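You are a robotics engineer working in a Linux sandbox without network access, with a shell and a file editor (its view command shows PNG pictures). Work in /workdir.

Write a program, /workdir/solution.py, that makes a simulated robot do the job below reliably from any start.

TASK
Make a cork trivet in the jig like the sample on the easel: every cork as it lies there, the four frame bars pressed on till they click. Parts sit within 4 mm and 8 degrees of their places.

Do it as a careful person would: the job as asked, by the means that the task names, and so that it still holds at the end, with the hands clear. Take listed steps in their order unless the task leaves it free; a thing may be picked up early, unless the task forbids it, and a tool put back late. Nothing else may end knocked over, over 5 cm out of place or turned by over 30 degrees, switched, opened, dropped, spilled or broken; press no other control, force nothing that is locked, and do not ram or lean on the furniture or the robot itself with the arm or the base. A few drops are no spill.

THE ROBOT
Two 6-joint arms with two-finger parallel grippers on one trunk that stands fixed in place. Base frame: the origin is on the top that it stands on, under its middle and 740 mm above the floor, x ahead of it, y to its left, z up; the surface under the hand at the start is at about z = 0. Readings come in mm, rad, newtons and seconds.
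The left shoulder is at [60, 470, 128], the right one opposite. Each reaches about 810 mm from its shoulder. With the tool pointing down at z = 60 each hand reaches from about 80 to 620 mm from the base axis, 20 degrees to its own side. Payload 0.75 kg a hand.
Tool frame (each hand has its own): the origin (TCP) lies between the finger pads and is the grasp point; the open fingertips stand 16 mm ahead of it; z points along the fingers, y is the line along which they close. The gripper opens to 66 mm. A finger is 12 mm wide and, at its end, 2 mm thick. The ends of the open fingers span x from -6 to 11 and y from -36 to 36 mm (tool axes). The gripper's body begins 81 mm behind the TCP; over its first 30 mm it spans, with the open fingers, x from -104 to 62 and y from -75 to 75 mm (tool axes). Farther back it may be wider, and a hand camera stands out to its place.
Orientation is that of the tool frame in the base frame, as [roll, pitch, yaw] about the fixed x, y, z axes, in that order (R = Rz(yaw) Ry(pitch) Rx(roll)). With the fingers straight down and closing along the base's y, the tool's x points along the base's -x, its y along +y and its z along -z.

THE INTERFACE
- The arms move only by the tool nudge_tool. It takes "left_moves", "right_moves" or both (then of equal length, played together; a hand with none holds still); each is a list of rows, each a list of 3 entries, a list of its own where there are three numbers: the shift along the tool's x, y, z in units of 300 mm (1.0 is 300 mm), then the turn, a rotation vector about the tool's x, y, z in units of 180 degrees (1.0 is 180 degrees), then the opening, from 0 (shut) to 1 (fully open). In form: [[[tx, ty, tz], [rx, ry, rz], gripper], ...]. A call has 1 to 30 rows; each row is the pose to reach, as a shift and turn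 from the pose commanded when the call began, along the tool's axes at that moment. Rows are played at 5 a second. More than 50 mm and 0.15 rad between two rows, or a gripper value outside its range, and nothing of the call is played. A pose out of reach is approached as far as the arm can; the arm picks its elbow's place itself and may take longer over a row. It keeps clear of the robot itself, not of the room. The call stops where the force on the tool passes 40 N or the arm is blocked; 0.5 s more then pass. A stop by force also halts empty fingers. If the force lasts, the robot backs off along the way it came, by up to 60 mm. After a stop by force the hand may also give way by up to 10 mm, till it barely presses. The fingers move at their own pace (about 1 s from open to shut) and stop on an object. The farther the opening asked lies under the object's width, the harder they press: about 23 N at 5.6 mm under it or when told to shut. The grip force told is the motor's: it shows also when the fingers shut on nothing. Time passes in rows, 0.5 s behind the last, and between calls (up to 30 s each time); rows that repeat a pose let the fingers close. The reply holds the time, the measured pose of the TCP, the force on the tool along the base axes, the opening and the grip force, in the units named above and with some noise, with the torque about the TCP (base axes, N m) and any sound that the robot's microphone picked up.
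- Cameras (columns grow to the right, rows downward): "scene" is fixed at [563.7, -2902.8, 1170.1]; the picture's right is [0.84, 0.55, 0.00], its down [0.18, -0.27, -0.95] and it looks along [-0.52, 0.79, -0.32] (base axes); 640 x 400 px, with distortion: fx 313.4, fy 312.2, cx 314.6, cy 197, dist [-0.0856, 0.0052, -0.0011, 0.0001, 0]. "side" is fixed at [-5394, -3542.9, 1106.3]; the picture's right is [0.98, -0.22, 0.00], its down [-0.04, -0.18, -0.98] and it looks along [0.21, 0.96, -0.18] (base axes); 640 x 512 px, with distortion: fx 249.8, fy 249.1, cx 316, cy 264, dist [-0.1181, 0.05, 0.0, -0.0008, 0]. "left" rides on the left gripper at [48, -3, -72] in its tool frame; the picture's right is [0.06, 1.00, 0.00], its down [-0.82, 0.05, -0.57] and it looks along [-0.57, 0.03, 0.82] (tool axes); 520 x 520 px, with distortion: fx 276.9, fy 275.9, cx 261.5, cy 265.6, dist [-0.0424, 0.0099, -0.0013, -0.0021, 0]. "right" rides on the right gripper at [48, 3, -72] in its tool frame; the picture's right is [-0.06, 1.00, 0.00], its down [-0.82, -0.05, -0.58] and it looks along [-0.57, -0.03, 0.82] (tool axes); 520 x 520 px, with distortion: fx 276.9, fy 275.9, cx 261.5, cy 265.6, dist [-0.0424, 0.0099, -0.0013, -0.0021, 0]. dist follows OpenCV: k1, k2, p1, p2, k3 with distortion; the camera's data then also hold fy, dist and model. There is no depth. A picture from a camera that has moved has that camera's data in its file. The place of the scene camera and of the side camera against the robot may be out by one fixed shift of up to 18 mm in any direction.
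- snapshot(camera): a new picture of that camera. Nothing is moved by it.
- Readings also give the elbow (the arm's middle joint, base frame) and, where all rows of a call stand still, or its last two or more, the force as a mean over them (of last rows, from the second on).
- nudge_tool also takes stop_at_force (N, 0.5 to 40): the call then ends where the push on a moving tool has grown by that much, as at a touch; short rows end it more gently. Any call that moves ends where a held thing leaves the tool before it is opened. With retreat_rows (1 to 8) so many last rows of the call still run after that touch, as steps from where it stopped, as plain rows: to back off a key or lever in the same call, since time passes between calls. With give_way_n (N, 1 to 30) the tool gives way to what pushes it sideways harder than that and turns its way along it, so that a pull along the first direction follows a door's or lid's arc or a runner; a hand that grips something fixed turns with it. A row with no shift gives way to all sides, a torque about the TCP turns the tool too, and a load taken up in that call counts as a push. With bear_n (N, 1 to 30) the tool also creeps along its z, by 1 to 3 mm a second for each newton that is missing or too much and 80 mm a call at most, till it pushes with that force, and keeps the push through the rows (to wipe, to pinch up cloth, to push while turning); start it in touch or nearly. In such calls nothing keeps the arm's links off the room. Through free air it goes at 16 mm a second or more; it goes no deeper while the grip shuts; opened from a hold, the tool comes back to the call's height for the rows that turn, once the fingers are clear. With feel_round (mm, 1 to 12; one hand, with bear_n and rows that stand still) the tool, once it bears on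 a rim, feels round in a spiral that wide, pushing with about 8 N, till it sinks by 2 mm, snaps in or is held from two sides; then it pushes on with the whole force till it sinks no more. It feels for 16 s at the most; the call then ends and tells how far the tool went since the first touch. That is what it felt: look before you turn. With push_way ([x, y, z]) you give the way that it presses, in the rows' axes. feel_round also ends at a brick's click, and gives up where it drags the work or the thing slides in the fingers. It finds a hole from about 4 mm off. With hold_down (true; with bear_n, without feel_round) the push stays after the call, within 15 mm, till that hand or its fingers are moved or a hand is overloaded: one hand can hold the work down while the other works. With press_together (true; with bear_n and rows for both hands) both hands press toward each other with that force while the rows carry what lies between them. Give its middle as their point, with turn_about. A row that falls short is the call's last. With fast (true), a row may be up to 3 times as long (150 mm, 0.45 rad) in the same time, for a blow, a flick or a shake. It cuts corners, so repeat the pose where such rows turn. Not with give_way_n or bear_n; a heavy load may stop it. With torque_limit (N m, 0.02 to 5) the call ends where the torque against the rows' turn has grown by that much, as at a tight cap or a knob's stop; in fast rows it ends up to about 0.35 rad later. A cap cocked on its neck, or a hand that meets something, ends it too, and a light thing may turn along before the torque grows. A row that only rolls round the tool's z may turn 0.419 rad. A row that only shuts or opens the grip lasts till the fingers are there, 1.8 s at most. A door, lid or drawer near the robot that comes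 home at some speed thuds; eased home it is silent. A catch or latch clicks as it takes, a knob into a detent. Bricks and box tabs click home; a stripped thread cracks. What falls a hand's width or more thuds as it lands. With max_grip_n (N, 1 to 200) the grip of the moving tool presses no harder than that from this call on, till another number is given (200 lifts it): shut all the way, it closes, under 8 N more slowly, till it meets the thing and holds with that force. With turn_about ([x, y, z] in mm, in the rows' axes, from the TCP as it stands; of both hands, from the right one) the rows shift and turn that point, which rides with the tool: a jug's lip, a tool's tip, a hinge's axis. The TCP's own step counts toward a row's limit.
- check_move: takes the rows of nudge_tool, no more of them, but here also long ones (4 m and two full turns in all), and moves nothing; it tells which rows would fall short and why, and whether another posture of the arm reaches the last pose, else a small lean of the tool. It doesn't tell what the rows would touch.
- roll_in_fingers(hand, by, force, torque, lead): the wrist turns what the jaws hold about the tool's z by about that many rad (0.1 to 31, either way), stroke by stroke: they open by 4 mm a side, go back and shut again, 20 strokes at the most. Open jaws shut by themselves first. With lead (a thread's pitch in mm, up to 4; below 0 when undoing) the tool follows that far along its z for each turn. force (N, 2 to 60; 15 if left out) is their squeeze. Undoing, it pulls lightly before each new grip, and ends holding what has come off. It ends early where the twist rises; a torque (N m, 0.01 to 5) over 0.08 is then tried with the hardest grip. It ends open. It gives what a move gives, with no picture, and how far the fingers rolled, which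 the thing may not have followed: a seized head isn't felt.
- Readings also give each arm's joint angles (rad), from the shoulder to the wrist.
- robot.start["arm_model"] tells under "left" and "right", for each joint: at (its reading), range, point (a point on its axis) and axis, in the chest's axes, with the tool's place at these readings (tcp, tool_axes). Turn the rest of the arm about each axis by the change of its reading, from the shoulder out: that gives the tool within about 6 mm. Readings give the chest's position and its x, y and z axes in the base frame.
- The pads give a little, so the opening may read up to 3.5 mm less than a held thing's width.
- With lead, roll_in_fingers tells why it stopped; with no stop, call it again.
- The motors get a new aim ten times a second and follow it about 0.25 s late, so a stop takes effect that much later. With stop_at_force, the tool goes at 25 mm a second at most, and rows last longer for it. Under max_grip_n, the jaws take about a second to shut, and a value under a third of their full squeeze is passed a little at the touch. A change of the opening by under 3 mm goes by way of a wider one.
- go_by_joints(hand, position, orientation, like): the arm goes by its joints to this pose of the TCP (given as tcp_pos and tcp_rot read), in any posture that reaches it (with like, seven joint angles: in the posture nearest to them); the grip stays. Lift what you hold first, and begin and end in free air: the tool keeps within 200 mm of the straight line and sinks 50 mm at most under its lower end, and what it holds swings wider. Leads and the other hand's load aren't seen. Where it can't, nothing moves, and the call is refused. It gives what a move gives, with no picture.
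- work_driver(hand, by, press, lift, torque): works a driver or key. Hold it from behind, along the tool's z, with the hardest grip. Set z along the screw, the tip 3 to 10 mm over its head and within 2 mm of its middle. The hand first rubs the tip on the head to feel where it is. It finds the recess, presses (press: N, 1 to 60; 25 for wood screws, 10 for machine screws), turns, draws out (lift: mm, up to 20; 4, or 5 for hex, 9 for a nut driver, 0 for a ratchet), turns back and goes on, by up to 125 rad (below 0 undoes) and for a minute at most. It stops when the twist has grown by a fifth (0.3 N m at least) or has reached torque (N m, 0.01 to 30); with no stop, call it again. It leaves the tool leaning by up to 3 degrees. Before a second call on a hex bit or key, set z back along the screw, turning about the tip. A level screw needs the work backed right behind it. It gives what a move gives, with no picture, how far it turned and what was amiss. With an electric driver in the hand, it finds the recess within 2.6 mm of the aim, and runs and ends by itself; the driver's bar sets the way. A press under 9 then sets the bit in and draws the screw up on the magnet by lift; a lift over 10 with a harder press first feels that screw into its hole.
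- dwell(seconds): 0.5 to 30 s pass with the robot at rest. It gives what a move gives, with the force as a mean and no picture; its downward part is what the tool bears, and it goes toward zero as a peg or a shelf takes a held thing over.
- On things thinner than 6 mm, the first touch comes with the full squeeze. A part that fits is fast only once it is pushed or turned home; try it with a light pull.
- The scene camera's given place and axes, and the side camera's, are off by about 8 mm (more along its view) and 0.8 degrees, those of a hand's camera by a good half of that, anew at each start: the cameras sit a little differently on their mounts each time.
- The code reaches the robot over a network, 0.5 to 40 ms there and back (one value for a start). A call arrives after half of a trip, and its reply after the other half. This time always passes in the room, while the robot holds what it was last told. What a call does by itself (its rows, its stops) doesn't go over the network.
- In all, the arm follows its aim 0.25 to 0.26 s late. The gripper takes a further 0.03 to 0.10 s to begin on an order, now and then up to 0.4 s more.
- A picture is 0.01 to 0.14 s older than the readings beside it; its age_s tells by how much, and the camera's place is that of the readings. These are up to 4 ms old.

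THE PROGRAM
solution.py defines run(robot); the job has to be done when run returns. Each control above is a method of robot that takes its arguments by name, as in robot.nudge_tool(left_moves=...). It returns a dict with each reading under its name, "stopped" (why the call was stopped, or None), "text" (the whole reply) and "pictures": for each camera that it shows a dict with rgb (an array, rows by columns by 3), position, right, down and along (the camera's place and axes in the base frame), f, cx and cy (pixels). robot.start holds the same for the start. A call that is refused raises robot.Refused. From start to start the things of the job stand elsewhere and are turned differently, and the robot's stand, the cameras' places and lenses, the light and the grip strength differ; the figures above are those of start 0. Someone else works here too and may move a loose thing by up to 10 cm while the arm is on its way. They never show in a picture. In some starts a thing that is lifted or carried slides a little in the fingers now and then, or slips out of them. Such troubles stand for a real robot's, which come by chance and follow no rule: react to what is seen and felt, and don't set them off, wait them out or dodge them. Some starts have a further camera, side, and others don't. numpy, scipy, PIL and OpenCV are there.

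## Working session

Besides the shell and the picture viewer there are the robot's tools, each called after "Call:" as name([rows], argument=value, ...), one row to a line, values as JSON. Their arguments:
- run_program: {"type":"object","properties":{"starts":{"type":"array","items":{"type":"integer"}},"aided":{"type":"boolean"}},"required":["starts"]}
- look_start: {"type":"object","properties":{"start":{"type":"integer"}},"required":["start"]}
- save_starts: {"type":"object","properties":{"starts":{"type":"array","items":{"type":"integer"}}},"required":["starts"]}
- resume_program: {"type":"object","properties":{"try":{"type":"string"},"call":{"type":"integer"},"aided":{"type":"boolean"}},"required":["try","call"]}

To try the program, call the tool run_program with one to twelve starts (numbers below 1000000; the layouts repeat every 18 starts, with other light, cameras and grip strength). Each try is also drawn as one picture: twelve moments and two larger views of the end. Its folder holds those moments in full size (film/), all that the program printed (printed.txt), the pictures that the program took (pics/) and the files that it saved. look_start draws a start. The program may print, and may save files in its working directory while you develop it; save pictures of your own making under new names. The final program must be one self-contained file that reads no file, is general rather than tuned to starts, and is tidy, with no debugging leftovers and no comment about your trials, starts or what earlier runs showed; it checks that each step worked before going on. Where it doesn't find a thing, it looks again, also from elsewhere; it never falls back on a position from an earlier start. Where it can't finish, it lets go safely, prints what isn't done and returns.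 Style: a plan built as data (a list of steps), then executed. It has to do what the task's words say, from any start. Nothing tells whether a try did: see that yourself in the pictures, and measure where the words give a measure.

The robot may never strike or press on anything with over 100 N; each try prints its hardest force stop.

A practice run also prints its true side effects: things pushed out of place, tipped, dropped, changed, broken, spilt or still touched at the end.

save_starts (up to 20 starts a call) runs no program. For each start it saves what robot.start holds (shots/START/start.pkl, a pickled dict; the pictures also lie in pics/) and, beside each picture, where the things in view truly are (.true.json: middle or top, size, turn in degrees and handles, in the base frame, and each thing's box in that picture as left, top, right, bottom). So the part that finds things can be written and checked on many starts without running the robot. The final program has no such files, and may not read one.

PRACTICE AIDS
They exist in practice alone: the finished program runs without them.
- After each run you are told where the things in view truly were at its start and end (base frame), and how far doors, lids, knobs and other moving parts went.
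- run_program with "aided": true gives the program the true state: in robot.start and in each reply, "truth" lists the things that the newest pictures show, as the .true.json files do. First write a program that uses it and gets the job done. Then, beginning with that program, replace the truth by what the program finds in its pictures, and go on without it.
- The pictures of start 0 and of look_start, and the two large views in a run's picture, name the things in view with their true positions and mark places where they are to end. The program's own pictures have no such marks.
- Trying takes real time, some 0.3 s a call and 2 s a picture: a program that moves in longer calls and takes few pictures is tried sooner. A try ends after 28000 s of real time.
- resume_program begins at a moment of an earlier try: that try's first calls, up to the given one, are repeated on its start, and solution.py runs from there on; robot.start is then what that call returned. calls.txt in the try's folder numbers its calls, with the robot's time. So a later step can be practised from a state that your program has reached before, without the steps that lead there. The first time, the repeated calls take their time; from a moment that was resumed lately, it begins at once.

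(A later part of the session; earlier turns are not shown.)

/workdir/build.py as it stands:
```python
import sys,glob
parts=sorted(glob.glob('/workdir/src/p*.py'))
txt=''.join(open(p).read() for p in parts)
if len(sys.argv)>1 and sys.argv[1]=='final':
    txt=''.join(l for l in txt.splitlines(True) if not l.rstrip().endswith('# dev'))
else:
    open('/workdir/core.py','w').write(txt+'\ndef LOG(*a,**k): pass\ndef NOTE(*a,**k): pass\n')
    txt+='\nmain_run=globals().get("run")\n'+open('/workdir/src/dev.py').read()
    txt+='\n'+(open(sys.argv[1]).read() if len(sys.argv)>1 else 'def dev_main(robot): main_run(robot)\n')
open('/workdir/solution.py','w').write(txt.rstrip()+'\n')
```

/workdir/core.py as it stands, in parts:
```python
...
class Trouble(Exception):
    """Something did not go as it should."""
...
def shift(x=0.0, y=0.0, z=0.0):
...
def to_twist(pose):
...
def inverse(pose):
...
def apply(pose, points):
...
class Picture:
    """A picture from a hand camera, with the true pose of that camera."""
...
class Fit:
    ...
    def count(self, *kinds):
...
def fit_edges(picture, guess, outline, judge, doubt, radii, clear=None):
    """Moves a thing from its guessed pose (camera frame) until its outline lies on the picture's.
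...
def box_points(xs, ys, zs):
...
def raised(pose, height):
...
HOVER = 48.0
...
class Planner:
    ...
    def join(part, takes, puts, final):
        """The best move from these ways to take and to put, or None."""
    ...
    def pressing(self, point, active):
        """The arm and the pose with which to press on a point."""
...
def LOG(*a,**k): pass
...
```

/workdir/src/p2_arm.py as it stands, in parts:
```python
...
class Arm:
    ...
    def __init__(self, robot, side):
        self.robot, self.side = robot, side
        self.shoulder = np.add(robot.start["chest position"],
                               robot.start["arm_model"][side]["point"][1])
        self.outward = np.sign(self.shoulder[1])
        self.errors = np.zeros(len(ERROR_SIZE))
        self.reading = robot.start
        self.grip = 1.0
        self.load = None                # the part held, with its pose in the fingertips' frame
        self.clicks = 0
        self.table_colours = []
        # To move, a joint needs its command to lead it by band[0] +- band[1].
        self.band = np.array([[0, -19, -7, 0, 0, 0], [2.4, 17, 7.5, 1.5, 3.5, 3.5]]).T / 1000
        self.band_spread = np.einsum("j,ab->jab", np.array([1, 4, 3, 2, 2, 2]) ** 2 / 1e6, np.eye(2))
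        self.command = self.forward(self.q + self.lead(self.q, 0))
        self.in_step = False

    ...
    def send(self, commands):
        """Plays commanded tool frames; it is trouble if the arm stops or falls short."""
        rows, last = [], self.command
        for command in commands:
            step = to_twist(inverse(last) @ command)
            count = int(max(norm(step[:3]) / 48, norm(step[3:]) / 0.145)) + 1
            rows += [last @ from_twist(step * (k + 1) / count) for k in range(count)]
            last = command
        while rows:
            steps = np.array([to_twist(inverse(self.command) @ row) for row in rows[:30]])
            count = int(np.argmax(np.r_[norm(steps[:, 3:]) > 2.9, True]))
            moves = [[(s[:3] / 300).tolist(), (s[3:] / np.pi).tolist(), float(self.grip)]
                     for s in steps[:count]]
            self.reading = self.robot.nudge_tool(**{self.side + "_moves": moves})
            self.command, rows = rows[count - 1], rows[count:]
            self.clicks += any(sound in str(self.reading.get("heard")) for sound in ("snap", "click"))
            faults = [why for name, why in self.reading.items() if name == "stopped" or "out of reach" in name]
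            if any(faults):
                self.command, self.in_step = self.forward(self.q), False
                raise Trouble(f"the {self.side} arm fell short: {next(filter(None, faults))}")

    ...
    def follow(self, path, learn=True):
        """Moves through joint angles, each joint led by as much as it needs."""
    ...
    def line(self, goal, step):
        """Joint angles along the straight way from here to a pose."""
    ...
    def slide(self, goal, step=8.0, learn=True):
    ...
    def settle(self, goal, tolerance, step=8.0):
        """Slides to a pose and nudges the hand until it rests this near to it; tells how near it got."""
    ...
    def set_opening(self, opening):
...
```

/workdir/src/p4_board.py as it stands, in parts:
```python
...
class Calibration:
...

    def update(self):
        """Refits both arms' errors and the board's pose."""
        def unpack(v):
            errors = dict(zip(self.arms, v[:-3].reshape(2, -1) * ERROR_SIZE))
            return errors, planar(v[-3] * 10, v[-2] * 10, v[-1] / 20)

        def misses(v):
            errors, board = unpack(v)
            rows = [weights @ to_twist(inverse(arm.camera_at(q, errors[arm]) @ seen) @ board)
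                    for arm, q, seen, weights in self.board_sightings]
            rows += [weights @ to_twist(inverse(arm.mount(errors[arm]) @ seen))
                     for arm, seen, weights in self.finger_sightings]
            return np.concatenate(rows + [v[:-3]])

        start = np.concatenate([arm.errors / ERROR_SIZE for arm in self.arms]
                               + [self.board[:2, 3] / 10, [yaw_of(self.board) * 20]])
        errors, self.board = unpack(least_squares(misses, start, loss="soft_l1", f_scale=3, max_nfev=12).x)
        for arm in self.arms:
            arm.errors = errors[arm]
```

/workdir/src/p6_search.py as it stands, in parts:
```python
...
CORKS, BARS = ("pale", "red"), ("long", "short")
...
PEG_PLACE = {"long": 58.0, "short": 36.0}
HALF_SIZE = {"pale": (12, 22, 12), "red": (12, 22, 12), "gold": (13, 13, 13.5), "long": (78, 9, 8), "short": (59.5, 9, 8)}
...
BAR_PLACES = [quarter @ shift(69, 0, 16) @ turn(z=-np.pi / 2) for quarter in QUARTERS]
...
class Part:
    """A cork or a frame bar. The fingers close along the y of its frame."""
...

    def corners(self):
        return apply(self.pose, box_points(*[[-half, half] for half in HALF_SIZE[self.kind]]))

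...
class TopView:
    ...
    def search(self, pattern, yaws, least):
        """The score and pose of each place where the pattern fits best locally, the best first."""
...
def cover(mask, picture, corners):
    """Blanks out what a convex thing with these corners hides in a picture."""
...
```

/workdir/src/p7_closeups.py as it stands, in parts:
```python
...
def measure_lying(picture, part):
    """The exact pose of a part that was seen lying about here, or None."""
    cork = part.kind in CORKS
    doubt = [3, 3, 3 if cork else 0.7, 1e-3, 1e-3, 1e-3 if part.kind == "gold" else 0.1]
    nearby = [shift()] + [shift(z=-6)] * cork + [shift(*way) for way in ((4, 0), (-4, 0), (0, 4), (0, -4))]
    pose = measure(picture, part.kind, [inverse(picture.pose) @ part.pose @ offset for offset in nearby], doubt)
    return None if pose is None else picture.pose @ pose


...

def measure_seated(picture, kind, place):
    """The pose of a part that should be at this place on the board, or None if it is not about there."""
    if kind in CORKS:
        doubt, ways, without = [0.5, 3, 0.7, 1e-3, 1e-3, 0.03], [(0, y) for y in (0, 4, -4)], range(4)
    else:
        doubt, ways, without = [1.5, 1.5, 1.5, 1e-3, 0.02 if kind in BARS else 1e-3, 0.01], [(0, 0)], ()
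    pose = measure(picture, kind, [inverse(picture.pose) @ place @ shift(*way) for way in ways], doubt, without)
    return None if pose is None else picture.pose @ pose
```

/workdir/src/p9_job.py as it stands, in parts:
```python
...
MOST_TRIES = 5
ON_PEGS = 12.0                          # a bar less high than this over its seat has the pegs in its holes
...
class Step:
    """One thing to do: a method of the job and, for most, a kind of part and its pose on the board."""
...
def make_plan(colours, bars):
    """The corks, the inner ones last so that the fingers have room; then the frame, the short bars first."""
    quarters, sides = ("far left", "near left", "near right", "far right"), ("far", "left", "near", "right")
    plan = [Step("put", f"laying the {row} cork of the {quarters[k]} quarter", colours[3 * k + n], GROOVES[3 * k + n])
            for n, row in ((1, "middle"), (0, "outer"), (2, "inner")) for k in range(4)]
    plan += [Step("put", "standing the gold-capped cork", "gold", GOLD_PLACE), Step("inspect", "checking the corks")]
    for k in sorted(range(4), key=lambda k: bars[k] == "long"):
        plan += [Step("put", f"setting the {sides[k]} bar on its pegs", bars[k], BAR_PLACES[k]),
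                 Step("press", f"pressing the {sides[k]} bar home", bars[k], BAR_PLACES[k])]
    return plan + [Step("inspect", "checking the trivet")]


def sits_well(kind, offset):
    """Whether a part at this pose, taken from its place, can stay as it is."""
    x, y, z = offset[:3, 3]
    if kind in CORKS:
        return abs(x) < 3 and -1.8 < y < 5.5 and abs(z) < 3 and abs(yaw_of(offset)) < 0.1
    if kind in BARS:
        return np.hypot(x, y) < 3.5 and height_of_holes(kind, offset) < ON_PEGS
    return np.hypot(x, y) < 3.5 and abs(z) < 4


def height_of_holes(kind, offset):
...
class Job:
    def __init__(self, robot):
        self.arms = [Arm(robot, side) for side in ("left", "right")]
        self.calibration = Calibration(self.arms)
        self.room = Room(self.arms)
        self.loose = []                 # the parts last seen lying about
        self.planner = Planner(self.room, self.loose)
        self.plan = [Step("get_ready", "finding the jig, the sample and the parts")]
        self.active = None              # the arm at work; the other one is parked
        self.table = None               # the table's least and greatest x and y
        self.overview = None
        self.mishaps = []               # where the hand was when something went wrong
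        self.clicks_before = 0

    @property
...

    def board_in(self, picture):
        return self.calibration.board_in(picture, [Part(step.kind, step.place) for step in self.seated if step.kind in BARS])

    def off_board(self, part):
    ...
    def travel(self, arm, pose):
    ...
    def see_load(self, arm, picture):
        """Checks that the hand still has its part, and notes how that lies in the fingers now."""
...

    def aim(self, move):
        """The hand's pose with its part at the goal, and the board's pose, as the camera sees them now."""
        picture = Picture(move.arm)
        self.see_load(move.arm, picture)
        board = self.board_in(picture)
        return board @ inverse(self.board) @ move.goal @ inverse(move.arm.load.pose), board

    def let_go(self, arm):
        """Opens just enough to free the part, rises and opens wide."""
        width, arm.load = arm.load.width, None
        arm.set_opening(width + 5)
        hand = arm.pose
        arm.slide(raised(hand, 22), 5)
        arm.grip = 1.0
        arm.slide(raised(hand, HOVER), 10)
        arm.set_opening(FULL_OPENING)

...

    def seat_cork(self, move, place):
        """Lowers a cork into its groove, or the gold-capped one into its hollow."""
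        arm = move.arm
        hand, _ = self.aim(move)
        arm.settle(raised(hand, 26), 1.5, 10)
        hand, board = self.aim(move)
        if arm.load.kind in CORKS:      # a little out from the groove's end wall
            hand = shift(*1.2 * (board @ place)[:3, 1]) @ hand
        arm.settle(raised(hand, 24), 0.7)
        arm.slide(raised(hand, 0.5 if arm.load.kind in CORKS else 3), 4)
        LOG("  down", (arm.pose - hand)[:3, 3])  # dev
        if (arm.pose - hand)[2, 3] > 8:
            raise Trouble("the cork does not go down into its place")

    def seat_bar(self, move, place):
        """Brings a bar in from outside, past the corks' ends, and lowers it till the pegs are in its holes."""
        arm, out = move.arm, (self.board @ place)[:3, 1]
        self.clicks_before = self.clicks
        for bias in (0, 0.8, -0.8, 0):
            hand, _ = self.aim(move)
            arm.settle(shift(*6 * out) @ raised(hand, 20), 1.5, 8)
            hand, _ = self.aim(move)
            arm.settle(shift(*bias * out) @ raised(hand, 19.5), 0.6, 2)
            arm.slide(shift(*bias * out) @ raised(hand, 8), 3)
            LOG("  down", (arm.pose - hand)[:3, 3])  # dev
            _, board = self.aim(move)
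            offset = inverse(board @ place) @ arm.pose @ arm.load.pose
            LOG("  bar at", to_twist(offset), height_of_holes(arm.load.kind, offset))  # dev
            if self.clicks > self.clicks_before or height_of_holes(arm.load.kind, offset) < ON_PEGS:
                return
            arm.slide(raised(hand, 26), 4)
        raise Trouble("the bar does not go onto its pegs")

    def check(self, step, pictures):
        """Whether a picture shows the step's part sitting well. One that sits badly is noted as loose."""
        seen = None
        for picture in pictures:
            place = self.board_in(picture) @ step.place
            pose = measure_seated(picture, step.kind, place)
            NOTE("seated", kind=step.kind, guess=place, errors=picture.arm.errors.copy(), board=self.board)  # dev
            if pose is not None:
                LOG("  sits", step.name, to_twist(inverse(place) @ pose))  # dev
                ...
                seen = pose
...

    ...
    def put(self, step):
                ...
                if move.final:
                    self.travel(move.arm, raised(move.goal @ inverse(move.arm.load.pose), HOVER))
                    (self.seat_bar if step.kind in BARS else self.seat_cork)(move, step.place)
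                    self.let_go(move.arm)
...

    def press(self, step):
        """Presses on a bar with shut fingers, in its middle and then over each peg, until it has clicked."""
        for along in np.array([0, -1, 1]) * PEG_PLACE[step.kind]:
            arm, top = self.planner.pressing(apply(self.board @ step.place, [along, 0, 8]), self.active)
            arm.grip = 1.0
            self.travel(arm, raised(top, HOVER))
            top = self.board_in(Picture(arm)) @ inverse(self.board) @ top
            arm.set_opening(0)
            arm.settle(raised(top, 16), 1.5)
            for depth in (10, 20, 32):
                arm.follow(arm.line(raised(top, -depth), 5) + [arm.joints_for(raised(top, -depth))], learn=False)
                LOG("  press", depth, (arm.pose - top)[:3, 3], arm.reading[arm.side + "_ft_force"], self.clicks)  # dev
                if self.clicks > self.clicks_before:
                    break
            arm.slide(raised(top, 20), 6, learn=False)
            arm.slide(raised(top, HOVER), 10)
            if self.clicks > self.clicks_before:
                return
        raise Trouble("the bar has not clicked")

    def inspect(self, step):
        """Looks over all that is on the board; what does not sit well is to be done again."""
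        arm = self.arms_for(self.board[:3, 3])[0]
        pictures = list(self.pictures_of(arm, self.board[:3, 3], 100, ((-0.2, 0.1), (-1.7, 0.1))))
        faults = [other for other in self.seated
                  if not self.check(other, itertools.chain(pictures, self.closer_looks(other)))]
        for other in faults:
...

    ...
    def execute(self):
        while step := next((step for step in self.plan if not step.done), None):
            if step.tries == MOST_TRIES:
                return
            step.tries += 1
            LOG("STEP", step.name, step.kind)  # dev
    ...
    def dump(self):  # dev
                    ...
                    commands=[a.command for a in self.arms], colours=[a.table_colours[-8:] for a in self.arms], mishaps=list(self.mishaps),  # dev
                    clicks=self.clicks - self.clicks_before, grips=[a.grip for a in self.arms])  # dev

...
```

View /workdir/v/a.png

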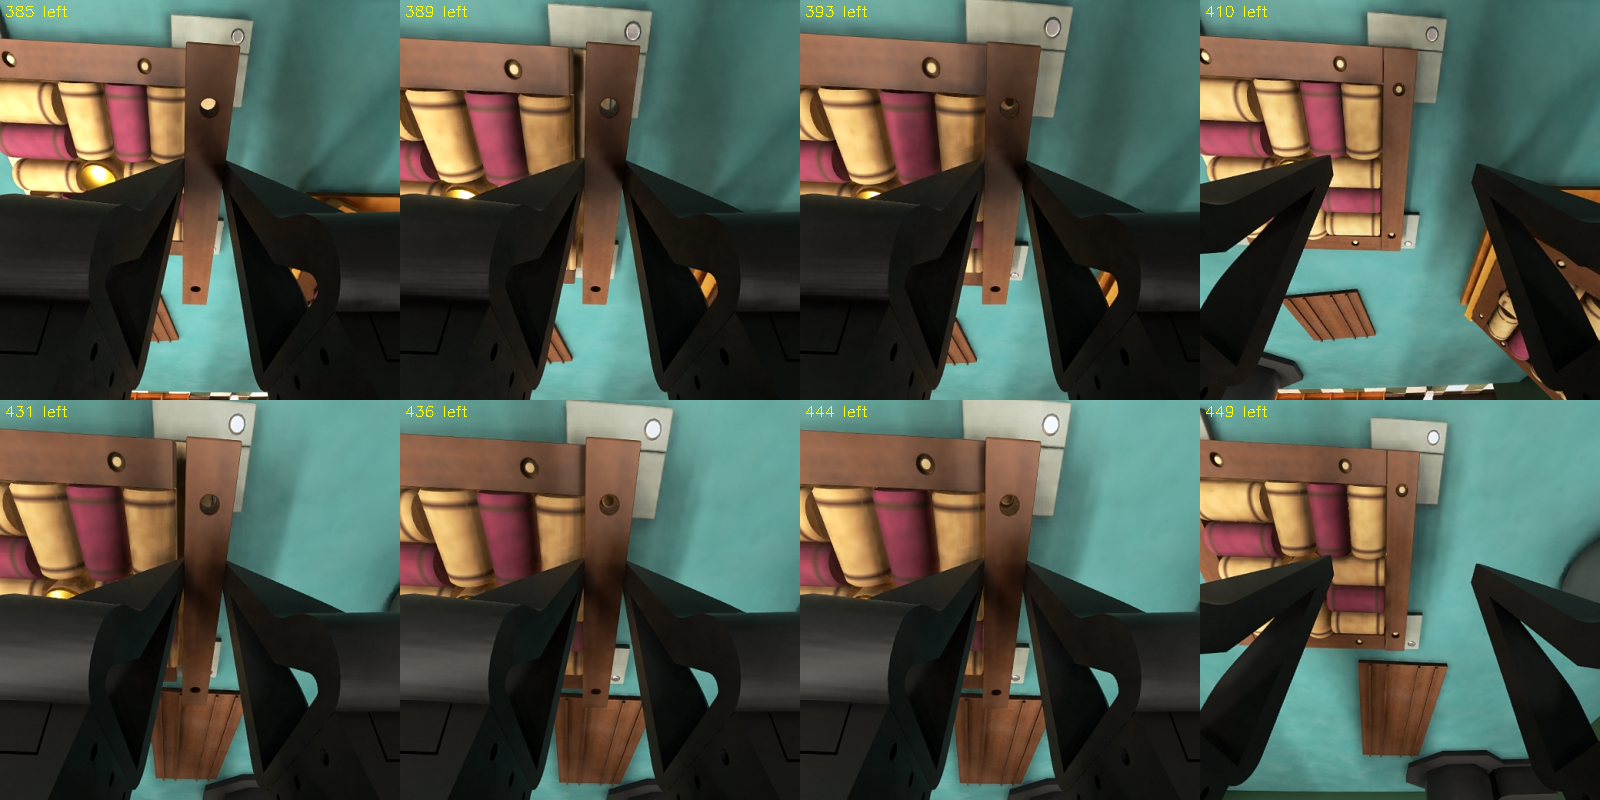

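```bash
cd /workdir; python - <<'E'
p='/workdir/src/p2_arm.py'; t=open(p).read()
t=t.replace('''            self.clicks += any(sound in str(self.reading.get("heard")) for sound in ("snap", "click"))
''','''            heard = str(self.reading.get("heard"))
            self.clicks += heard.count("snap") + heard.count("click") - heard.count("pop")
''')
t=t.replace("        self.clicks = 0\n","        self.clicks = 0                 # catches heard to take, less those heard to come undone\n")
open(p,'w').write(t)

p='/workdir/src/p4_board.py'; t=open(p).read()
a=t.index('    def board_in('); b=t.index('    def update(')
t=t[:a]+t[b:]
open(p,'w').write(t)

p='/workdir/src/p7_closeups.py'; t=open(p).read()
t=t.replace('''    doubt = [3, 3, 3 if cork else 0.7, 1e-3''','''    doubt = [3, 3, 3 if cork else 1.5, 1e-3''')
t=t.replace('''def measure_seated(''','''def measure_board(picture, guess, bars, doubt=1.0):
    """The pose of the board with these bars on it, as a close picture shows it: it has play in the jig."""
    clear, load = 1 - picture.fingers, picture.arm.load
    if load is not None:
        cover(clear, picture, apply(picture.arm.pose, load.corners(1.5)))
    fit = fit_edges(picture, inverse(picture.pose) @ guess, partial(board_outline, bars=bars, jig=False), judge_board,
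                    doubt * np.array([2, 2, 1.2, 0.006, 0.006, 0.008]), (3 + 6 * doubt, 4, 2), clear)
    LOG("  board", fit.count(0), fit.count(1), to_twist(inverse(guess) @ picture.pose @ fit.pose), np.diag(fit.information)[:2] ** 0.5)  # dev
    return picture.pose @ fit.pose if fit.matched.sum() >= 15 else guess


def measure_seated(''')
open(p,'w').write(t)

p='/workdir/src/p6_search.py'; t=open(p).read()
t=t.replace('''    def corners(self):
        return apply(self.pose, box_points(*[[-half, half] for half in HALF_SIZE[self.kind]]))''','''    def corners(self, margin=0.0):
        return apply(self.pose, box_points(*[[-half - margin, half + margin] for half in HALF_SIZE[self.kind]]))''')
open(p,'w').write(t)

p='/workdir/src/p9_job.py'; t=open(p).read()
a=t.index('    for k in sorted(range(4), key=lambda k: bars'); b=t.index('def sits_well')
t=t[:a]+'''    order = sorted(range(4), key=lambda k: bars[k] == "long")
    plan += [Step("put", f"setting the {sides[k]} bar on its pegs", bars[k], BAR_PLACES[k]) for k in order]
    plan += [Step("press", f"pressing the {sides[k]} bar home", bars[k], BAR_PLACES[k]) for k in order[::-1]]
    return plan + [Step("count_clicks", "hearing all four bars click"), Step("inspect", "checking the trivet")]


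'''+t[b:]
t=t.replace("        self.clicks_before = 0\n","")
t=t.replace('''    def board_in(self, picture):
        return self.calibration.board_in(picture, [Part(step.kind, step.place) for step in self.seated if step.kind in BARS])
''','''    def bars(self, *more):
        """The bars on the board, and those of more steps, in the board's frame."""
        return [Part(step.kind, step.place) for step in self.seated + list(more) if step.kind in BARS]
''')
a=t.index('    def aim(self'); b=t.index('    def let_go(')
t=t[:a]+'''    def aim(self, move, board=None):
        """The hand's pose with its part at the goal, and the board's pose, as the camera sees them now."""
        picture = Picture(move.arm)
        self.see_load(move.arm, picture)
        if board is None:
            board = measure_board(picture, self.board, self.bars())
        else:
            board = measure_board(picture, board, self.bars(), 0.3)
        return board @ inverse(self.board) @ move.goal @ inverse(move.arm.load.pose), board

'''+t[b:]
a=t.index('    def seat_cork('); b=t.index('    def check(')
t=t[:a]+'''    def seat_cork(self, move, place):
        """Lowers a cork into its groove, or the gold-capped one into its hollow."""
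        arm = move.arm
        self.travel(arm, raised(move.goal @ inverse(arm.load.pose), HOVER))
        hand, board = self.aim(move)
        arm.settle(raised(hand, 26), 1.5, 10)
        hand, board = self.aim(move, board)
        if arm.load.kind in CORKS:      # a little out from the groove's end wall
            hand = shift(*1.1 * (board @ place)[:3, 1]) @ hand
        arm.settle(raised(hand, 24), 0.7)
        arm.slide(raised(hand, 0.5 if arm.load.kind in CORKS else 3), 4)
        LOG("  down", (arm.pose - hand)[:3, 3])  # dev
        if (arm.pose - hand)[2, 3] > 8:
            raise Trouble("the cork does not go down into its place")

    def seat_bar(self, move, place):
        """Brings a bar in from outside, past the corks' ends, and lowers it till the pegs are in its holes."""
        arm, hand, out = move.arm, move.goal @ inverse(move.arm.load.pose), (self.board @ place)[:3, 1]

        def beside(outward, height):
            return shift(*outward * out) @ raised(hand, height)

        self.travel(arm, raised(hand, HOVER))
        for bias in (0.2, 0.2, 0.9, -0.5, 0.2, 0.2):
            arm.slide(beside(-18, 42), 10)      # from here the bar does not hide the board's rim
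            hand, board = self.aim(move)
            arm.slide(beside(6, 40), 10)
            arm.settle(beside(6, 21), 1.5, 8)
            hand, board = self.aim(move, board)
            arm.settle(beside(bias, 20), 0.5, 2)
            arm.slide(beside(bias, 11), 3, learn=False)
            LOG("  down", (inverse(board @ place) @ arm.pose @ arm.load.pose)[:3, 3], arm.reading[arm.side + "_ft_force"])  # dev
            if (arm.pose - hand)[2, 3] < 13.5:
                arm.slide(beside(bias, 8), 3, learn=False)
                self.see_load(arm, Picture(arm))
                offset = inverse(board @ place) @ arm.pose @ arm.load.pose
                LOG("  bar at", to_twist(offset), height_of_holes(arm.load.kind, offset))  # dev
                if height_of_holes(arm.load.kind, offset) < ON_PEGS:
                    return
            arm.slide(beside(bias, 40), 6, learn=False)
        raise Trouble("the bar does not go onto its pegs")

'''+t[b:]
t=t.replace('''            place = self.board_in(picture) @ step.place
''','''            place = measure_board(picture, self.board, self.bars(step)) @ step.place
''')
t=t.replace('''                    self.travel(move.arm, raised(move.goal @ inverse(move.arm.load.pose), HOVER))
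                    (self.seat_bar''','''                    (self.seat_bar''')
a=t.index('    def press(self'); b=t.index('    def inspect(')
t=t[:a]+'''    def press(self, step):
        """Presses on a bar with shut fingers until it clicks: in its middle, or on later tries beside that."""
        if not any(other.place is step.place for other in self.seated):
            raise Trouble("the bar is not on the board")
        along = (0, 0, -0.6, 0.6, 0)[step.tries - 1] * PEG_PLACE[step.kind]
        arm, top = self.planner.pressing(apply(self.board @ step.place, [along, 0, 8]), self.active)
        arm.grip, clicks = 1.0, self.clicks
        self.travel(arm, raised(top, HOVER))
        top = measure_board(Picture(arm), self.board, self.bars()) @ inverse(self.board) @ top
        arm.set_opening(0)
        arm.settle(raised(top, 18), 1.5)
        for depth in (8, 16):
            path = arm.line(raised(top, -depth), 5)
            arm.follow(path + path[-1:], learn=False)
            LOG("  press", depth, (arm.pose - top)[:3, 3], arm.reading[arm.side + "_ft_force"], self.clicks)  # dev
            if self.clicks > clicks:
                break
        arm.slide(raised(top, HOVER), 8, learn=False)

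    def count_clicks(self, step):
        if self.clicks < len(BAR_PLACES):
            for other in self.plan:
                other.done &= other.action != "press" or other.tries == MOST_TRIES
            raise Trouble(f"only {self.clicks} have clicked")

'''+t[b:]
t=t.replace('''        while step := next((step for step in self.plan if not step.done), None):
            if step.tries == MOST_TRIES:
                return
''','''        while step := next((step for step in self.plan if not step.done and step.tries < MOST_TRIES), None):
''')
t=t.replace("clicks=self.clicks - self.clicks_before,","clicks=self.clicks,")
open(p,'w').write(t)
E
python build.py; cat > sm.py <<'E'
# dev: short summary of runs
import sys,glob,re
for d in sorted(glob.glob(f'/workdir/runs/{sys.argv[1]}*'),key=lambda d:(d.split('_')[0],int(d.split('start')[1]))):
    try: L=open(d+'/log.txt').read().splitlines()
    except Exception: print(d,'no log'); continue
    print('==',d.split('/')[-1],L[-1])
    step=''
    for l in L:
        if 'STEP' in l: step=l.split('STEP')[1].strip()
        if re.search('TROUBLE|REFUSED|STOPPED|pop|thud|replan|plan ',l): print('  ',l[:170],'|',step[:45])
    dn=[l for l in L if '  down' in l and '] [' in l.split('down')[1]]
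    print('   bar downs',' '.join(l.split('down ')[1].split('] [')[0]+']' for l in dn))
    print('   press',' '.join(l.split('press ')[1].split()[0]+':'+l.split()[-1] for l in L if '  press' in l))
E
```

```text
(no output)
```

Call:
run_program(starts=[0,1,4,9,10,12], aided=true)

```text
start 0: the program ran to its end; ended at 1137 s after 693 calls; force stops 0; side effects: none; picture: runs/020_start0/film.png
truly, at the start (base frame, mm): pale cork middle [304.0, 147.0, 18.0], turned 21.0 degrees; red cork middle [249.0, -292.0, 18.0], turned -13.0 degrees; pale cork middle [281.0, 207.0, 18.0], turned 21.0 degrees; pale cork middle [258.0, 267.0, 18.0], turned 21.0 degrees; red cork middle [264.0, -230.0, 18.0], turned -13.0 degrees; pale cork middle [236.0, 327.0, 18.0], turned 21.0 degrees; pale cork middle [252.0, 127.0, 18.0], turned 21.0 degrees; pale cork middle [229.0, 187.0, 18.0], turned 21.0 degrees; long frame bar middle [486.0, 343.0, 8.0], turned -20.0 degrees; long frame bar middle [483.0, 201.0, 8.0], turned 137.0 degrees; short frame bar middle [664.0, -230.0, 8.0], turned -138.0 degrees; short frame bar middle [374.0, -298.0, 8.0], turned -35.0 degrees; trivet board middle [320.0, -50.0, 12.0], turned -90.0 degrees; sample trivet middle [539.0, -46.0, 98.0], turned -101.0 degrees; cork rest middle [244.0, 227.0, 5.0], turned -69.0 degrees; cork rest middle [230.0, -255.0, 5.0], turned -103.0 degrees
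truly, at the end (base frame, mm): pale cork middle [367.0, -12.0, 20.0], turned 0.0 degrees; red cork middle [297.0, -88.0, 20.0], turned 0.0 degrees; pale cork middle [358.0, -97.0, 20.0], turned -90.0 degrees; pale cork middle [283.0, -51.0, 20.0], turned -90.0 degrees; red cork middle [343.0, -12.0, 20.0], turned 0.0 degrees; pale cork middle [358.0, -48.0, 20.0], turned -90.0 degrees; pale cork middle [283.0, -3.0, 20.0], turned -90.0 degrees; red cork middle [358.0, -71.0, 20.0], turned -90.0 degrees; pale cork middle [274.0, -87.0, 20.0], turned 0.0 degrees; pale cork middle [319.0, -12.0, 20.0], turned -180.0 degrees; red cork middle [283.0, -27.0, 20.0], turned 90.0 degrees; pale cork middle [322.0, -89.0, 20.0], turned 180.0 degrees; gold capped cork middle [322.0, -48.0, 22.0], turned 126.0 degrees; long frame bar middle [252.0, -49.0, 16.0], turned 90.0 degrees; long frame bar middle [390.0, -49.0, 16.0], turned 90.0 degrees; short frame bar middle [664.0, -230.0, 8.0], turned -138.0 degrees
Trouble with setting the right bar on its pegs: no such part could be got at.
Trouble with setting the right bar on its pegs: no such part could be got at.
Trouble with setting the right bar on its pegs: no such part could be got at.
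Trouble with setting the right bar on its pegs: no such part could be got at.
Trouble with setting the right bar on its pegs: no such part could be got at.
Trouble with pressing the right bar home: the bar is not on the board.
Trouble with pressing the right bar home: the bar is not on the board.
Trouble with pressing the right bar home: the bar is not on the board.
Trouble with pressing the right bar home: the bar is not on the board.
Trouble with pressing the right bar home: the bar is not on the board.
Trouble with hearing all four bars click: only 3 have clicked.
Trouble with hearing all four bars click: only 3 have clicked.
Trouble with hearing all four bars click: only 3 have clicked.
Trouble with hearing all four bars click: only 3 have clicked.
Trouble with hearing all four bars click: only 3 have clicked.
Not done: setting the right bar on its pegs; pressing the right bar home; hearing all four bars click.

start 1: the program ran to its end; ended at 739 s after 552 calls; force stops 0; side effects: none; picture: runs/020_start1/film.png
truly, at the start (base frame, mm): pale cork middle [358.0, 248.0, 18.0], turned 2.0 degrees; red cork middle [253.0, -172.0, 18.0], turned 40.0 degrees; pale cork middle [356.0, 312.0, 18.0], turned 2.0 degrees; pale cork middle [354.0, 376.0, 18.0], turned 2.0 degrees; red cork middle [212.0, -122.0, 18.0], turned 40.0 degrees; pale cork middle [351.0, 440.0, 18.0], turned 2.0 degrees; pale cork middle [302.0, 246.0, 18.0], turned 2.0 degrees; red cork middle [210.0, -207.0, 18.0], turned 40.0 degrees; pale cork middle [300.0, 310.0, 18.0], turned 2.0 degrees; pale cork middle [298.0, 374.0, 18.0], turned 2.0 degrees; red cork middle [169.0, -158.0, 18.0], turned 40.0 degrees; pale cork middle [295.0, 438.0, 18.0], turned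 2.0 degrees; gold capped cork middle [222.0, -360.0, 14.0], turned 152.0 degrees; long frame bar middle [513.0, 277.0, 8.0], turned 55.0 degrees; long frame bar middle [38.0, 219.0, 8.0], turned -69.0 degrees; short frame bar middle [424.0, -141.0, 8.0], turned -66.0 degrees
truly, at the end (base frame, mm): pale cork middle [232.0, 96.0, 20.0], turned 90.0 degrees; red cork middle [307.0, 26.0, 20.0], turned 90.0 degrees; pale cork middle [307.0, 2.0, 20.0], turned 90.0 degrees; pale cork middle [232.0, 48.0, 20.0], turned -90.0 degrees; red cork middle [246.0, 13.0, 20.0], turned 0.0 degrees; pale cork middle [307.0, 51.0, 20.0], turned 90.0 degrees; pale cork middle [317.0, 87.0, 20.0], turned 0.0 degrees; red cork middle [232.0, 71.0, 20.0], turned -90.0 degrees; pale cork middle [222.0, 13.0, 20.0], turned 0.0 degrees; pale cork middle [267.0, 87.0, 20.0], turned 0.0 degrees; red cork middle [293.0, 87.0, 20.0], turned 0.0 degrees; pale cork middle [272.0, 13.0, 20.0], turned 0.0 degrees; gold capped cork middle [271.0, 49.0, 22.0], turned 77.0 degrees; long frame bar middle [339.0, 49.0, 16.0], turned 90.0 degrees; long frame bar middle [201.0, 49.0, 16.0], turned -90.0 degrees; short frame bar middle [270.0, 118.0, 16.0], turned 90.0 degrees
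Trouble with setting the near bar on its pegs: the left arm fell short: stopped in row 18 (left hand): the held thing left the tool; the commanded pose is now the measured one.
Trouble with setting the near bar on its pegs: the left arm fell short: stopped in row 18 (left hand): the held thing left the tool; the commanded pose is now the measured one.
The trivet is finished.

start 4: the program ran to its end; ended at 707 s after 497 calls; force stops 0; side effects: none; picture: runs/020_start4/film.png
truly, at the start (base frame, mm): pale cork middle [336.0, 251.0, 18.0], turned -5.0 degrees; red cork middle [392.0, -254.0, 18.0], turned -20.0 degrees; pale cork middle [342.0, 315.0, 18.0], turned -5.0 degrees; pale cork middle [348.0, 378.0, 18.0], turned -5.0 degrees; red cork middle [414.0, -194.0, 18.0], turned -20.0 degrees; pale cork middle [353.0, 442.0, 18.0], turned -5.0 degrees; pale cork middle [280.0, 256.0, 18.0], turned -5.0 degrees; red cork middle [340.0, -235.0, 18.0], turned -20.0 degrees; pale cork middle [286.0, 320.0, 18.0], turned -5.0 degrees; pale cork middle [292.0, 383.0, 18.0], turned -5.0 degrees; red cork middle [361.0, -175.0, 18.0], turned -20.0 degrees; pale cork middle [298.0, 447.0, 18.0], turned -5.0 degrees; gold capped cork middle [181.0, 17.0, 14.0], turned 7.0 degrees; long frame bar middle [526.0, 364.0, 8.0], turned -96.0 degrees; short frame bar middle [528.0, -276.0, 8.0], turned 132.0 degrees; trivet board middle [320.0, 50.0, 12.0], turned -90.0 degrees
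truly, at the end (base frame, mm): pale cork middle [367.0, 87.0, 20.0], turned 0.0 degrees; red cork middle [358.0, 27.0, 20.0], turned -90.0 degrees; pale cork middle [358.0, 1.0, 20.0], turned 90.0 degrees; pale cork middle [318.0, 86.0, 20.0], turned 0.0 degrees; red cork middle [284.0, 71.0, 20.0], turned 90.0 degrees; pale cork middle [323.0, 12.0, 20.0], turned -180.0 degrees; pale cork middle [284.0, 96.0, 20.0], turned 90.0 degrees; red cork middle [298.0, 12.0, 20.0], turned 180.0 degrees; pale cork middle [274.0, 12.0, 20.0], turned 0.0 degrees; pale cork middle [283.0, 48.0, 20.0], turned -90.0 degrees; red cork middle [343.0, 86.0, 20.0], turned 0.0 degrees; pale cork middle [358.0, 52.0, 20.0], turned -90.0 degrees; gold capped cork middle [322.0, 47.0, 22.0], turned 20.0 degrees; long frame bar middle [252.0, 49.0, 16.0], turned -90.0 degrees; long frame bar middle [390.0, 49.0, 16.0], turned -90.0 degrees; short frame bar middle [321.0, -20.0, 16.0], turned 90.0 degrees
The trivet is finished.

start 9: the program ran to its end; ended at 792 s after 563 calls; force stops 0; side effects: none; picture: runs/020_start9/film.png
truly, at the start (base frame, mm): red cork middle [312.0, -214.0, 18.0], turned -9.0 degrees; red cork middle [322.0, -151.0, 18.0], turned -9.0 degrees; red cork middle [257.0, -205.0, 18.0], turned -9.0 degrees; red cork middle [267.0, -142.0, 18.0], turned -9.0 degrees; gold capped cork middle [465.0, -70.0, 14.0], turned 34.0 degrees; long frame bar middle [430.0, 329.0, 8.0], turned -85.0 degrees; long frame bar middle [569.0, 235.0, 8.0], turned 168.0 degrees; short frame bar middle [554.0, -162.0, 8.0], turned 90.0 degrees; trivet board middle [320.0, 50.0, 12.0], turned -90.0 degrees; sample trivet middle [520.0, 63.0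, 98.0], turned -88.0 degrees; cork rest middle [290.0, -178.0, 5.0], turned -99.0 degrees; cork rest middle [242.0, 319.0, 5.0], turned -106.0 degrees
truly, at the end (base frame, mm): pale cork middle [367.0, 87.0, 20.0], turned -180.0 degrees; red cork middle [298.0, 12.0, 20.0], turned -180.0 degrees; pale cork middle [274.0, 12.0, 20.0], turned 180.0 degrees; pale cork middle [319.0, 87.0, 20.0], turned -180.0 degrees; red cork middle [358.0, 27.0, 20.0], turned 90.0 degrees; pale cork middle [322.0, 12.0, 20.0], turned 0.0 degrees; pale cork middle [283.0, 96.0, 20.0], turned 90.0 degrees; red cork middle [283.0, 72.0, 20.0], turned 90.0 degrees; pale cork middle [358.0, 2.0, 20.0], turned -90.0 degrees; pale cork middle [283.0, 48.0, 20.0], turned -90.0 degrees; red cork middle [343.0, 86.0, 20.0], turned 0.0 degrees; pale cork middle [358.0, 52.0, 20.0], turned -90.0 degrees; gold capped cork middle [320.0, 50.0, 22.0], turned 19.0 degrees; long frame bar middle [252.0, 49.0, 16.0], turned 90.0 degrees; long frame bar middle [390.0, 49.0, 16.0], turned 90.0 degrees; short frame bar middle [321.0, -20.0, 16.0], turned -90.0 degrees
The trivet is finished.

start 10: the program ran to its end; ended at 666 s after 483 calls; force stops 0; side effects: none; picture: runs/020_start10/film.png
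truly, at the start (base frame, mm): pale cork middle [316.0, 149.0, 18.0], turned 4.0 degrees; red cork middle [372.0, -322.0, 18.0], turned 1.0 degrees; pale cork middle [311.0, 213.0, 18.0], turned 4.0 degrees; pale cork middle [306.0, 277.0, 18.0], turned 4.0 degrees; red cork middle [371.0, -258.0, 18.0], turned 1.0 degrees; pale cork middle [301.0, 341.0, 18.0], turned 4.0 degrees; pale cork middle [260.0, 145.0, 18.0], turned 4.0 degrees; red cork middle [316.0, -322.0, 18.0], turned 1.0 degrees; pale cork middle [255.0, 209.0, 18.0], turned 4.0 degrees; pale cork middle [250.0, 273.0, 18.0], turned 4.0 degrees; red cork middle [315.0, -258.0, 18.0], turned 1.0 degrees; pale cork middle [245.0, 336.0, 18.0], turned 4.0 degrees; gold capped cork middle [484.0, -396.0, 14.0], turned 129.0 degrees; long frame bar middle [578.0, 142.0, 8.0], turned -2.0 degrees; long frame bar middle [462.0, 293.0, 8.0], turned -157.0 degrees; short frame bar middle [131.0, -277.0, 8.0], turned -133.0 degrees
truly, at the end (base frame, mm): pale cork middle [359.0, -49.0, 20.0], turned -90.0 degrees; red cork middle [358.0, -73.0, 20.0], turned -90.0 degrees; pale cork middle [274.0, -88.0, 20.0], turned 0.0 degrees; pale cork middle [359.0, -97.0, 20.0], turned -90.0 degrees; red cork middle [343.0, -13.0, 20.0], turned 180.0 degrees; pale cork middle [323.0, -88.0, 20.0], turned 180.0 degrees; pale cork middle [368.0, -13.0, 20.0], turned 0.0 degrees; red cork middle [297.0, -88.0, 20.0], turned 0.0 degrees; pale cork middle [284.0, -3.0, 20.0], turned -90.0 degrees; pale cork middle [319.0, -13.0, 20.0], turned 180.0 degrees; red cork middle [284.0, -29.0, 20.0], turned 90.0 degrees; pale cork middle [284.0, -53.0, 20.0], turned -90.0 degrees; gold capped cork middle [321.0, -51.0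, 22.0], turned 175.0 degrees; long frame bar middle [252.0, -51.0, 16.0], turned -90.0 degrees; long frame bar middle [390.0, -51.0, 16.0], turned 90.0 degrees; short frame bar middle [321.0, -120.0, 16.0], turned 90.0 degrees
The trivet is finished.

start 12: the program ran to its end; ended at 635 s after 487 calls; force stops 0; side effects: none; picture: runs/020_start12/film.png
truly, at the start (base frame, mm): pale cork middle [197.0, 156.0, 18.0], turned -20.0 degrees; pale cork middle [220.0, 216.0, 18.0], turned -20.0 degrees; pale cork middle [242.0, 276.0, 18.0], turned -20.0 degrees; pale cork middle [264.0, 336.0, 18.0], turned -20.0 degrees; pale cork middle [167.0, 236.0, 18.0], turned -20.0 degrees; pale cork middle [190.0, 296.0, 18.0], turned -20.0 degrees; pale cork middle [212.0, 356.0, 18.0], turned -20.0 degrees; long frame bar middle [398.0, 186.0, 8.0], turned 6.0 degrees; long frame bar middle [407.0, 363.0, 8.0], turned 94.0 degrees; short frame bar middle [358.0, -204.0, 8.0], turned 110.0 degrees; short frame bar middle [284.0, -359.0, 8.0], turned 113.0 degrees; sample trivet middle [445.0, -7.0, 98.0], turned -101.0 degrees; trivet board middle [220.0, 0.0, 12.0], turned -90.0 degrees; cork rest middle [176.0, -197.0, 5.0], turned -112.0 degrees; cork rest middle [205.0, 256.0, 5.0], turned -110.0 degrees
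truly, at the end (base frame, mm): pale cork middle [267.0, 37.0, 20.0], turned 0.0 degrees; red cork middle [258.0, -23.0, 20.0], turned -90.0 degrees; pale cork middle [173.0, -38.0, 20.0], turned 179.0 degrees; pale cork middle [217.0, 37.0, 20.0], turned 0.0 degrees; red cork middle [182.0, 23.0, 20.0], turned -90.0 degrees; pale cork middle [222.0, -38.0, 20.0], turned -180.0 degrees; pale cork middle [182.0, 46.0, 20.0], turned -90.0 degrees; red cork middle [198.0, -38.0, 20.0], turned -180.0 degrees; pale cork middle [257.0, -48.0, 20.0], turned -90.0 degrees; pale cork middle [182.0, -3.0, 20.0], turned 90.0 degrees; red cork middle [243.0, 37.0, 20.0], turned 0.0 degrees; pale cork middle [257.0, 2.0, 20.0], turned -90.0 degrees; gold capped cork middle [218.0, 1.0, 22.0], turned -90.0 degrees; long frame bar middle [289.0, -1.0, 16.0], turned -90.0 degrees; long frame bar middle [151.0, -1.0, 16.0], turned 90.0 degrees; short frame bar middle [220.0, 68.0, 16.0], turned 90.0 degrees
The trivet is finished.
```

```bash
cd /workdir; cp -r src src_020; python sm.py 020 | cut -c1-260 | uniq | awk '!/replan/ || n++<14'
```

```text
== 020_start0 [692 1137s] real 1519.10 cpu 129.27
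   [43 72s] plan rrrrppppppppgssllllss [317.41 -51.14] [522. -44.] | finding the jig, the sample and the parts Non
   [349 495s]   replan False inf | setting the right bar on its pegs short
   [365 522s]   replan False inf | setting the right bar on its pegs short
   [381 548s]   replan False inf | setting the right bar on its pegs short
   [397 576s]   replan False inf | setting the right bar on its pegs short
   [397 576s] TROUBLE no such part could be got at | setting the right bar on its pegs short
   [404 595s]   replan False inf | setting the right bar on its pegs short
   [410 611s]   replan False inf | setting the right bar on its pegs short
   [416 628s]   replan False inf | setting the right bar on its pegs short
   [422 645s]   replan False inf | setting the right bar on its pegs short
   [422 645s] TROUBLE no such part could be got at | setting the right bar on its pegs short
   [429 663s]   replan False inf | setting the right bar on its pegs short
   [435 680s]   replan False inf | setting the right bar on its pegs short
   [441 697s]   replan False inf | setting the right bar on its pegs short
   [447 714s]   replan False inf | setting the right bar on its pegs short
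   [447 714s] TROUBLE no such part could be got at | setting the right bar on its pegs short
   [454 732s]   replan False inf | setting the right bar on its pegs short
   [460 749s]   replan False inf | setting the right bar on its pegs short
   [472 785s] TROUBLE no such part could be got at | setting the right bar on its pegs short
   [497 854s] TROUBLE no such part could be got at | setting the right bar on its pegs short
   [580 956s] TROUBLE the bar is not on the board | pressing the right bar home short
   [581 957s] TROUBLE the bar is not on the board | pressing the right bar home short
   [582 958s] TROUBLE the bar is not on the board | pressing the right bar home short
   [583 958s] TROUBLE the bar is not on the board | pressing the right bar home short
   [584 959s] TROUBLE the bar is not on the board | pressing the right bar home short
   [591 969s] TROUBLE only 3 have clicked | hearing all four bars click None
   [613 1005s] TROUBLE only 3 have clicked | hearing all four bars click None
   [635 1040s] TROUBLE only 3 have clicked | hearing all four bars click None
   [659 1084s] TROUBLE only 3 have clicked | hearing all four bars click None
   [681 1119s] TROUBLE only 3 have clicked | hearing all four bars click None
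   bar downs [-0.22  0.53 11.39] [-0.15  1.13 14.78] [ 0.18  0.32 15.06] [-0.08  0.53 11.41] [ 0.25 -0.03 12.05]
   press 8:1 8:2 8:3 8:3 16:3 8:3 16:3 8:3 16:3 8:3 16:3 8:3 16:3 8:3 16:3 8:3 16:3 8:3 16:3 8:3 16:3 8:3 16:3 8:3 16:3 8:3 16:3
== 020_start1 [551 739s] real 1028.32 cpu 45.73
   [43 72s] plan rrrrppppppppgssllllss [267.24  49.21] [484.  76.] | finding the jig, the sample and the parts Non
   [471 617s] STOPPED stopped in row 18 (left hand): the held thing left the tool; the commanded pose is now the measured one | setting the near bar on its pegs long
   [471 617s] TROUBLE the left arm fell short: stopped in row 18 (left hand): the held thing left the tool; the commanded pose is now the measured one | setting the near bar on its pegs long
   [486 644s] STOPPED stopped in row 18 (left hand): the held thing left the tool; the commanded pose is now the measured one | setting the near bar on its pegs long
   [486 644s] TROUBLE the left arm fell short: stopped in row 18 (left hand): the held thing left the tool; the commanded pose is now the measured one | setting the near bar on its pegs long
   bar downs [ 0.37  0.71 14.74] [-0.05  0.53  9.83] [-0.18 -0.82 12.17] [ 1.01  0.69 14.85] [ 0.12  0.63 10.9 ] [ 0.47  0.32 10.98]
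   press 8:1 8:2 8:3 8:4
== 020_start4 [496 707s] real 932.54 cpu 35.08
   [43 72s] plan rrrrppppppppgssllllss [319.67  57.92] [510. 104.] | finding the jig, the sample and the parts Non
   bar downs [ 0.19 -0.77 12.2 ] [-0.08 -0.34 12.35] [ 0.97  0.32 12.14] [-0.79 -0.08 14.12] [ 0.65  0.38 12.33]
   press 8:1 8:2 8:3 8:4
== 020_start9 [562 792s] real 1088.14 cpu 42.89
   [43 72s] plan rrrrppppppppgssllllss [323.93  49.26] [506.  60.] | finding the jig, the sample and the parts Non
   bar downs [-0.49  1.05 13.72] [ 0.91 -0.06 11.36] [0.31 0.68 8.13] [-0.46  0.19 11.52] [-0.25 -0.91 11.79]
   press 8:1 8:2 8:3 8:4
== 020_start10 [482 666s] real 921.63 cpu 31.74
   [43 71s] plan rrrrppppppppgssllllss [319.02 -49.2 ] [538. -40.] | finding the jig, the sample and the parts Non
   bar downs [ 0.76 -0.07 10.53] [ 0.36  0.24 12.82] [-0.09  0.34 13.05] [-1.19 -0.41 14.82] [0.03 0.3  9.86]
   press 8:1 8:2 8:3 8:4
== 020_start12 [486 635s] real 843.04 cpu 29.95
   [43 75s] plan rrrrppppppppgssllllss [214.     1.18] [424.  -4.] | finding the jig, the sample and the parts Non
   bar downs [-0.14 -0.18 10.88] [ 0.3   0.53 12.27] [ 1.15  1.72 13.15] [-0.21  0.19 11.28] [-0.14  0.42 13.87] [-0.46  1.44 11.01]
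   press 8:1 8:2 8:3 8:4
```

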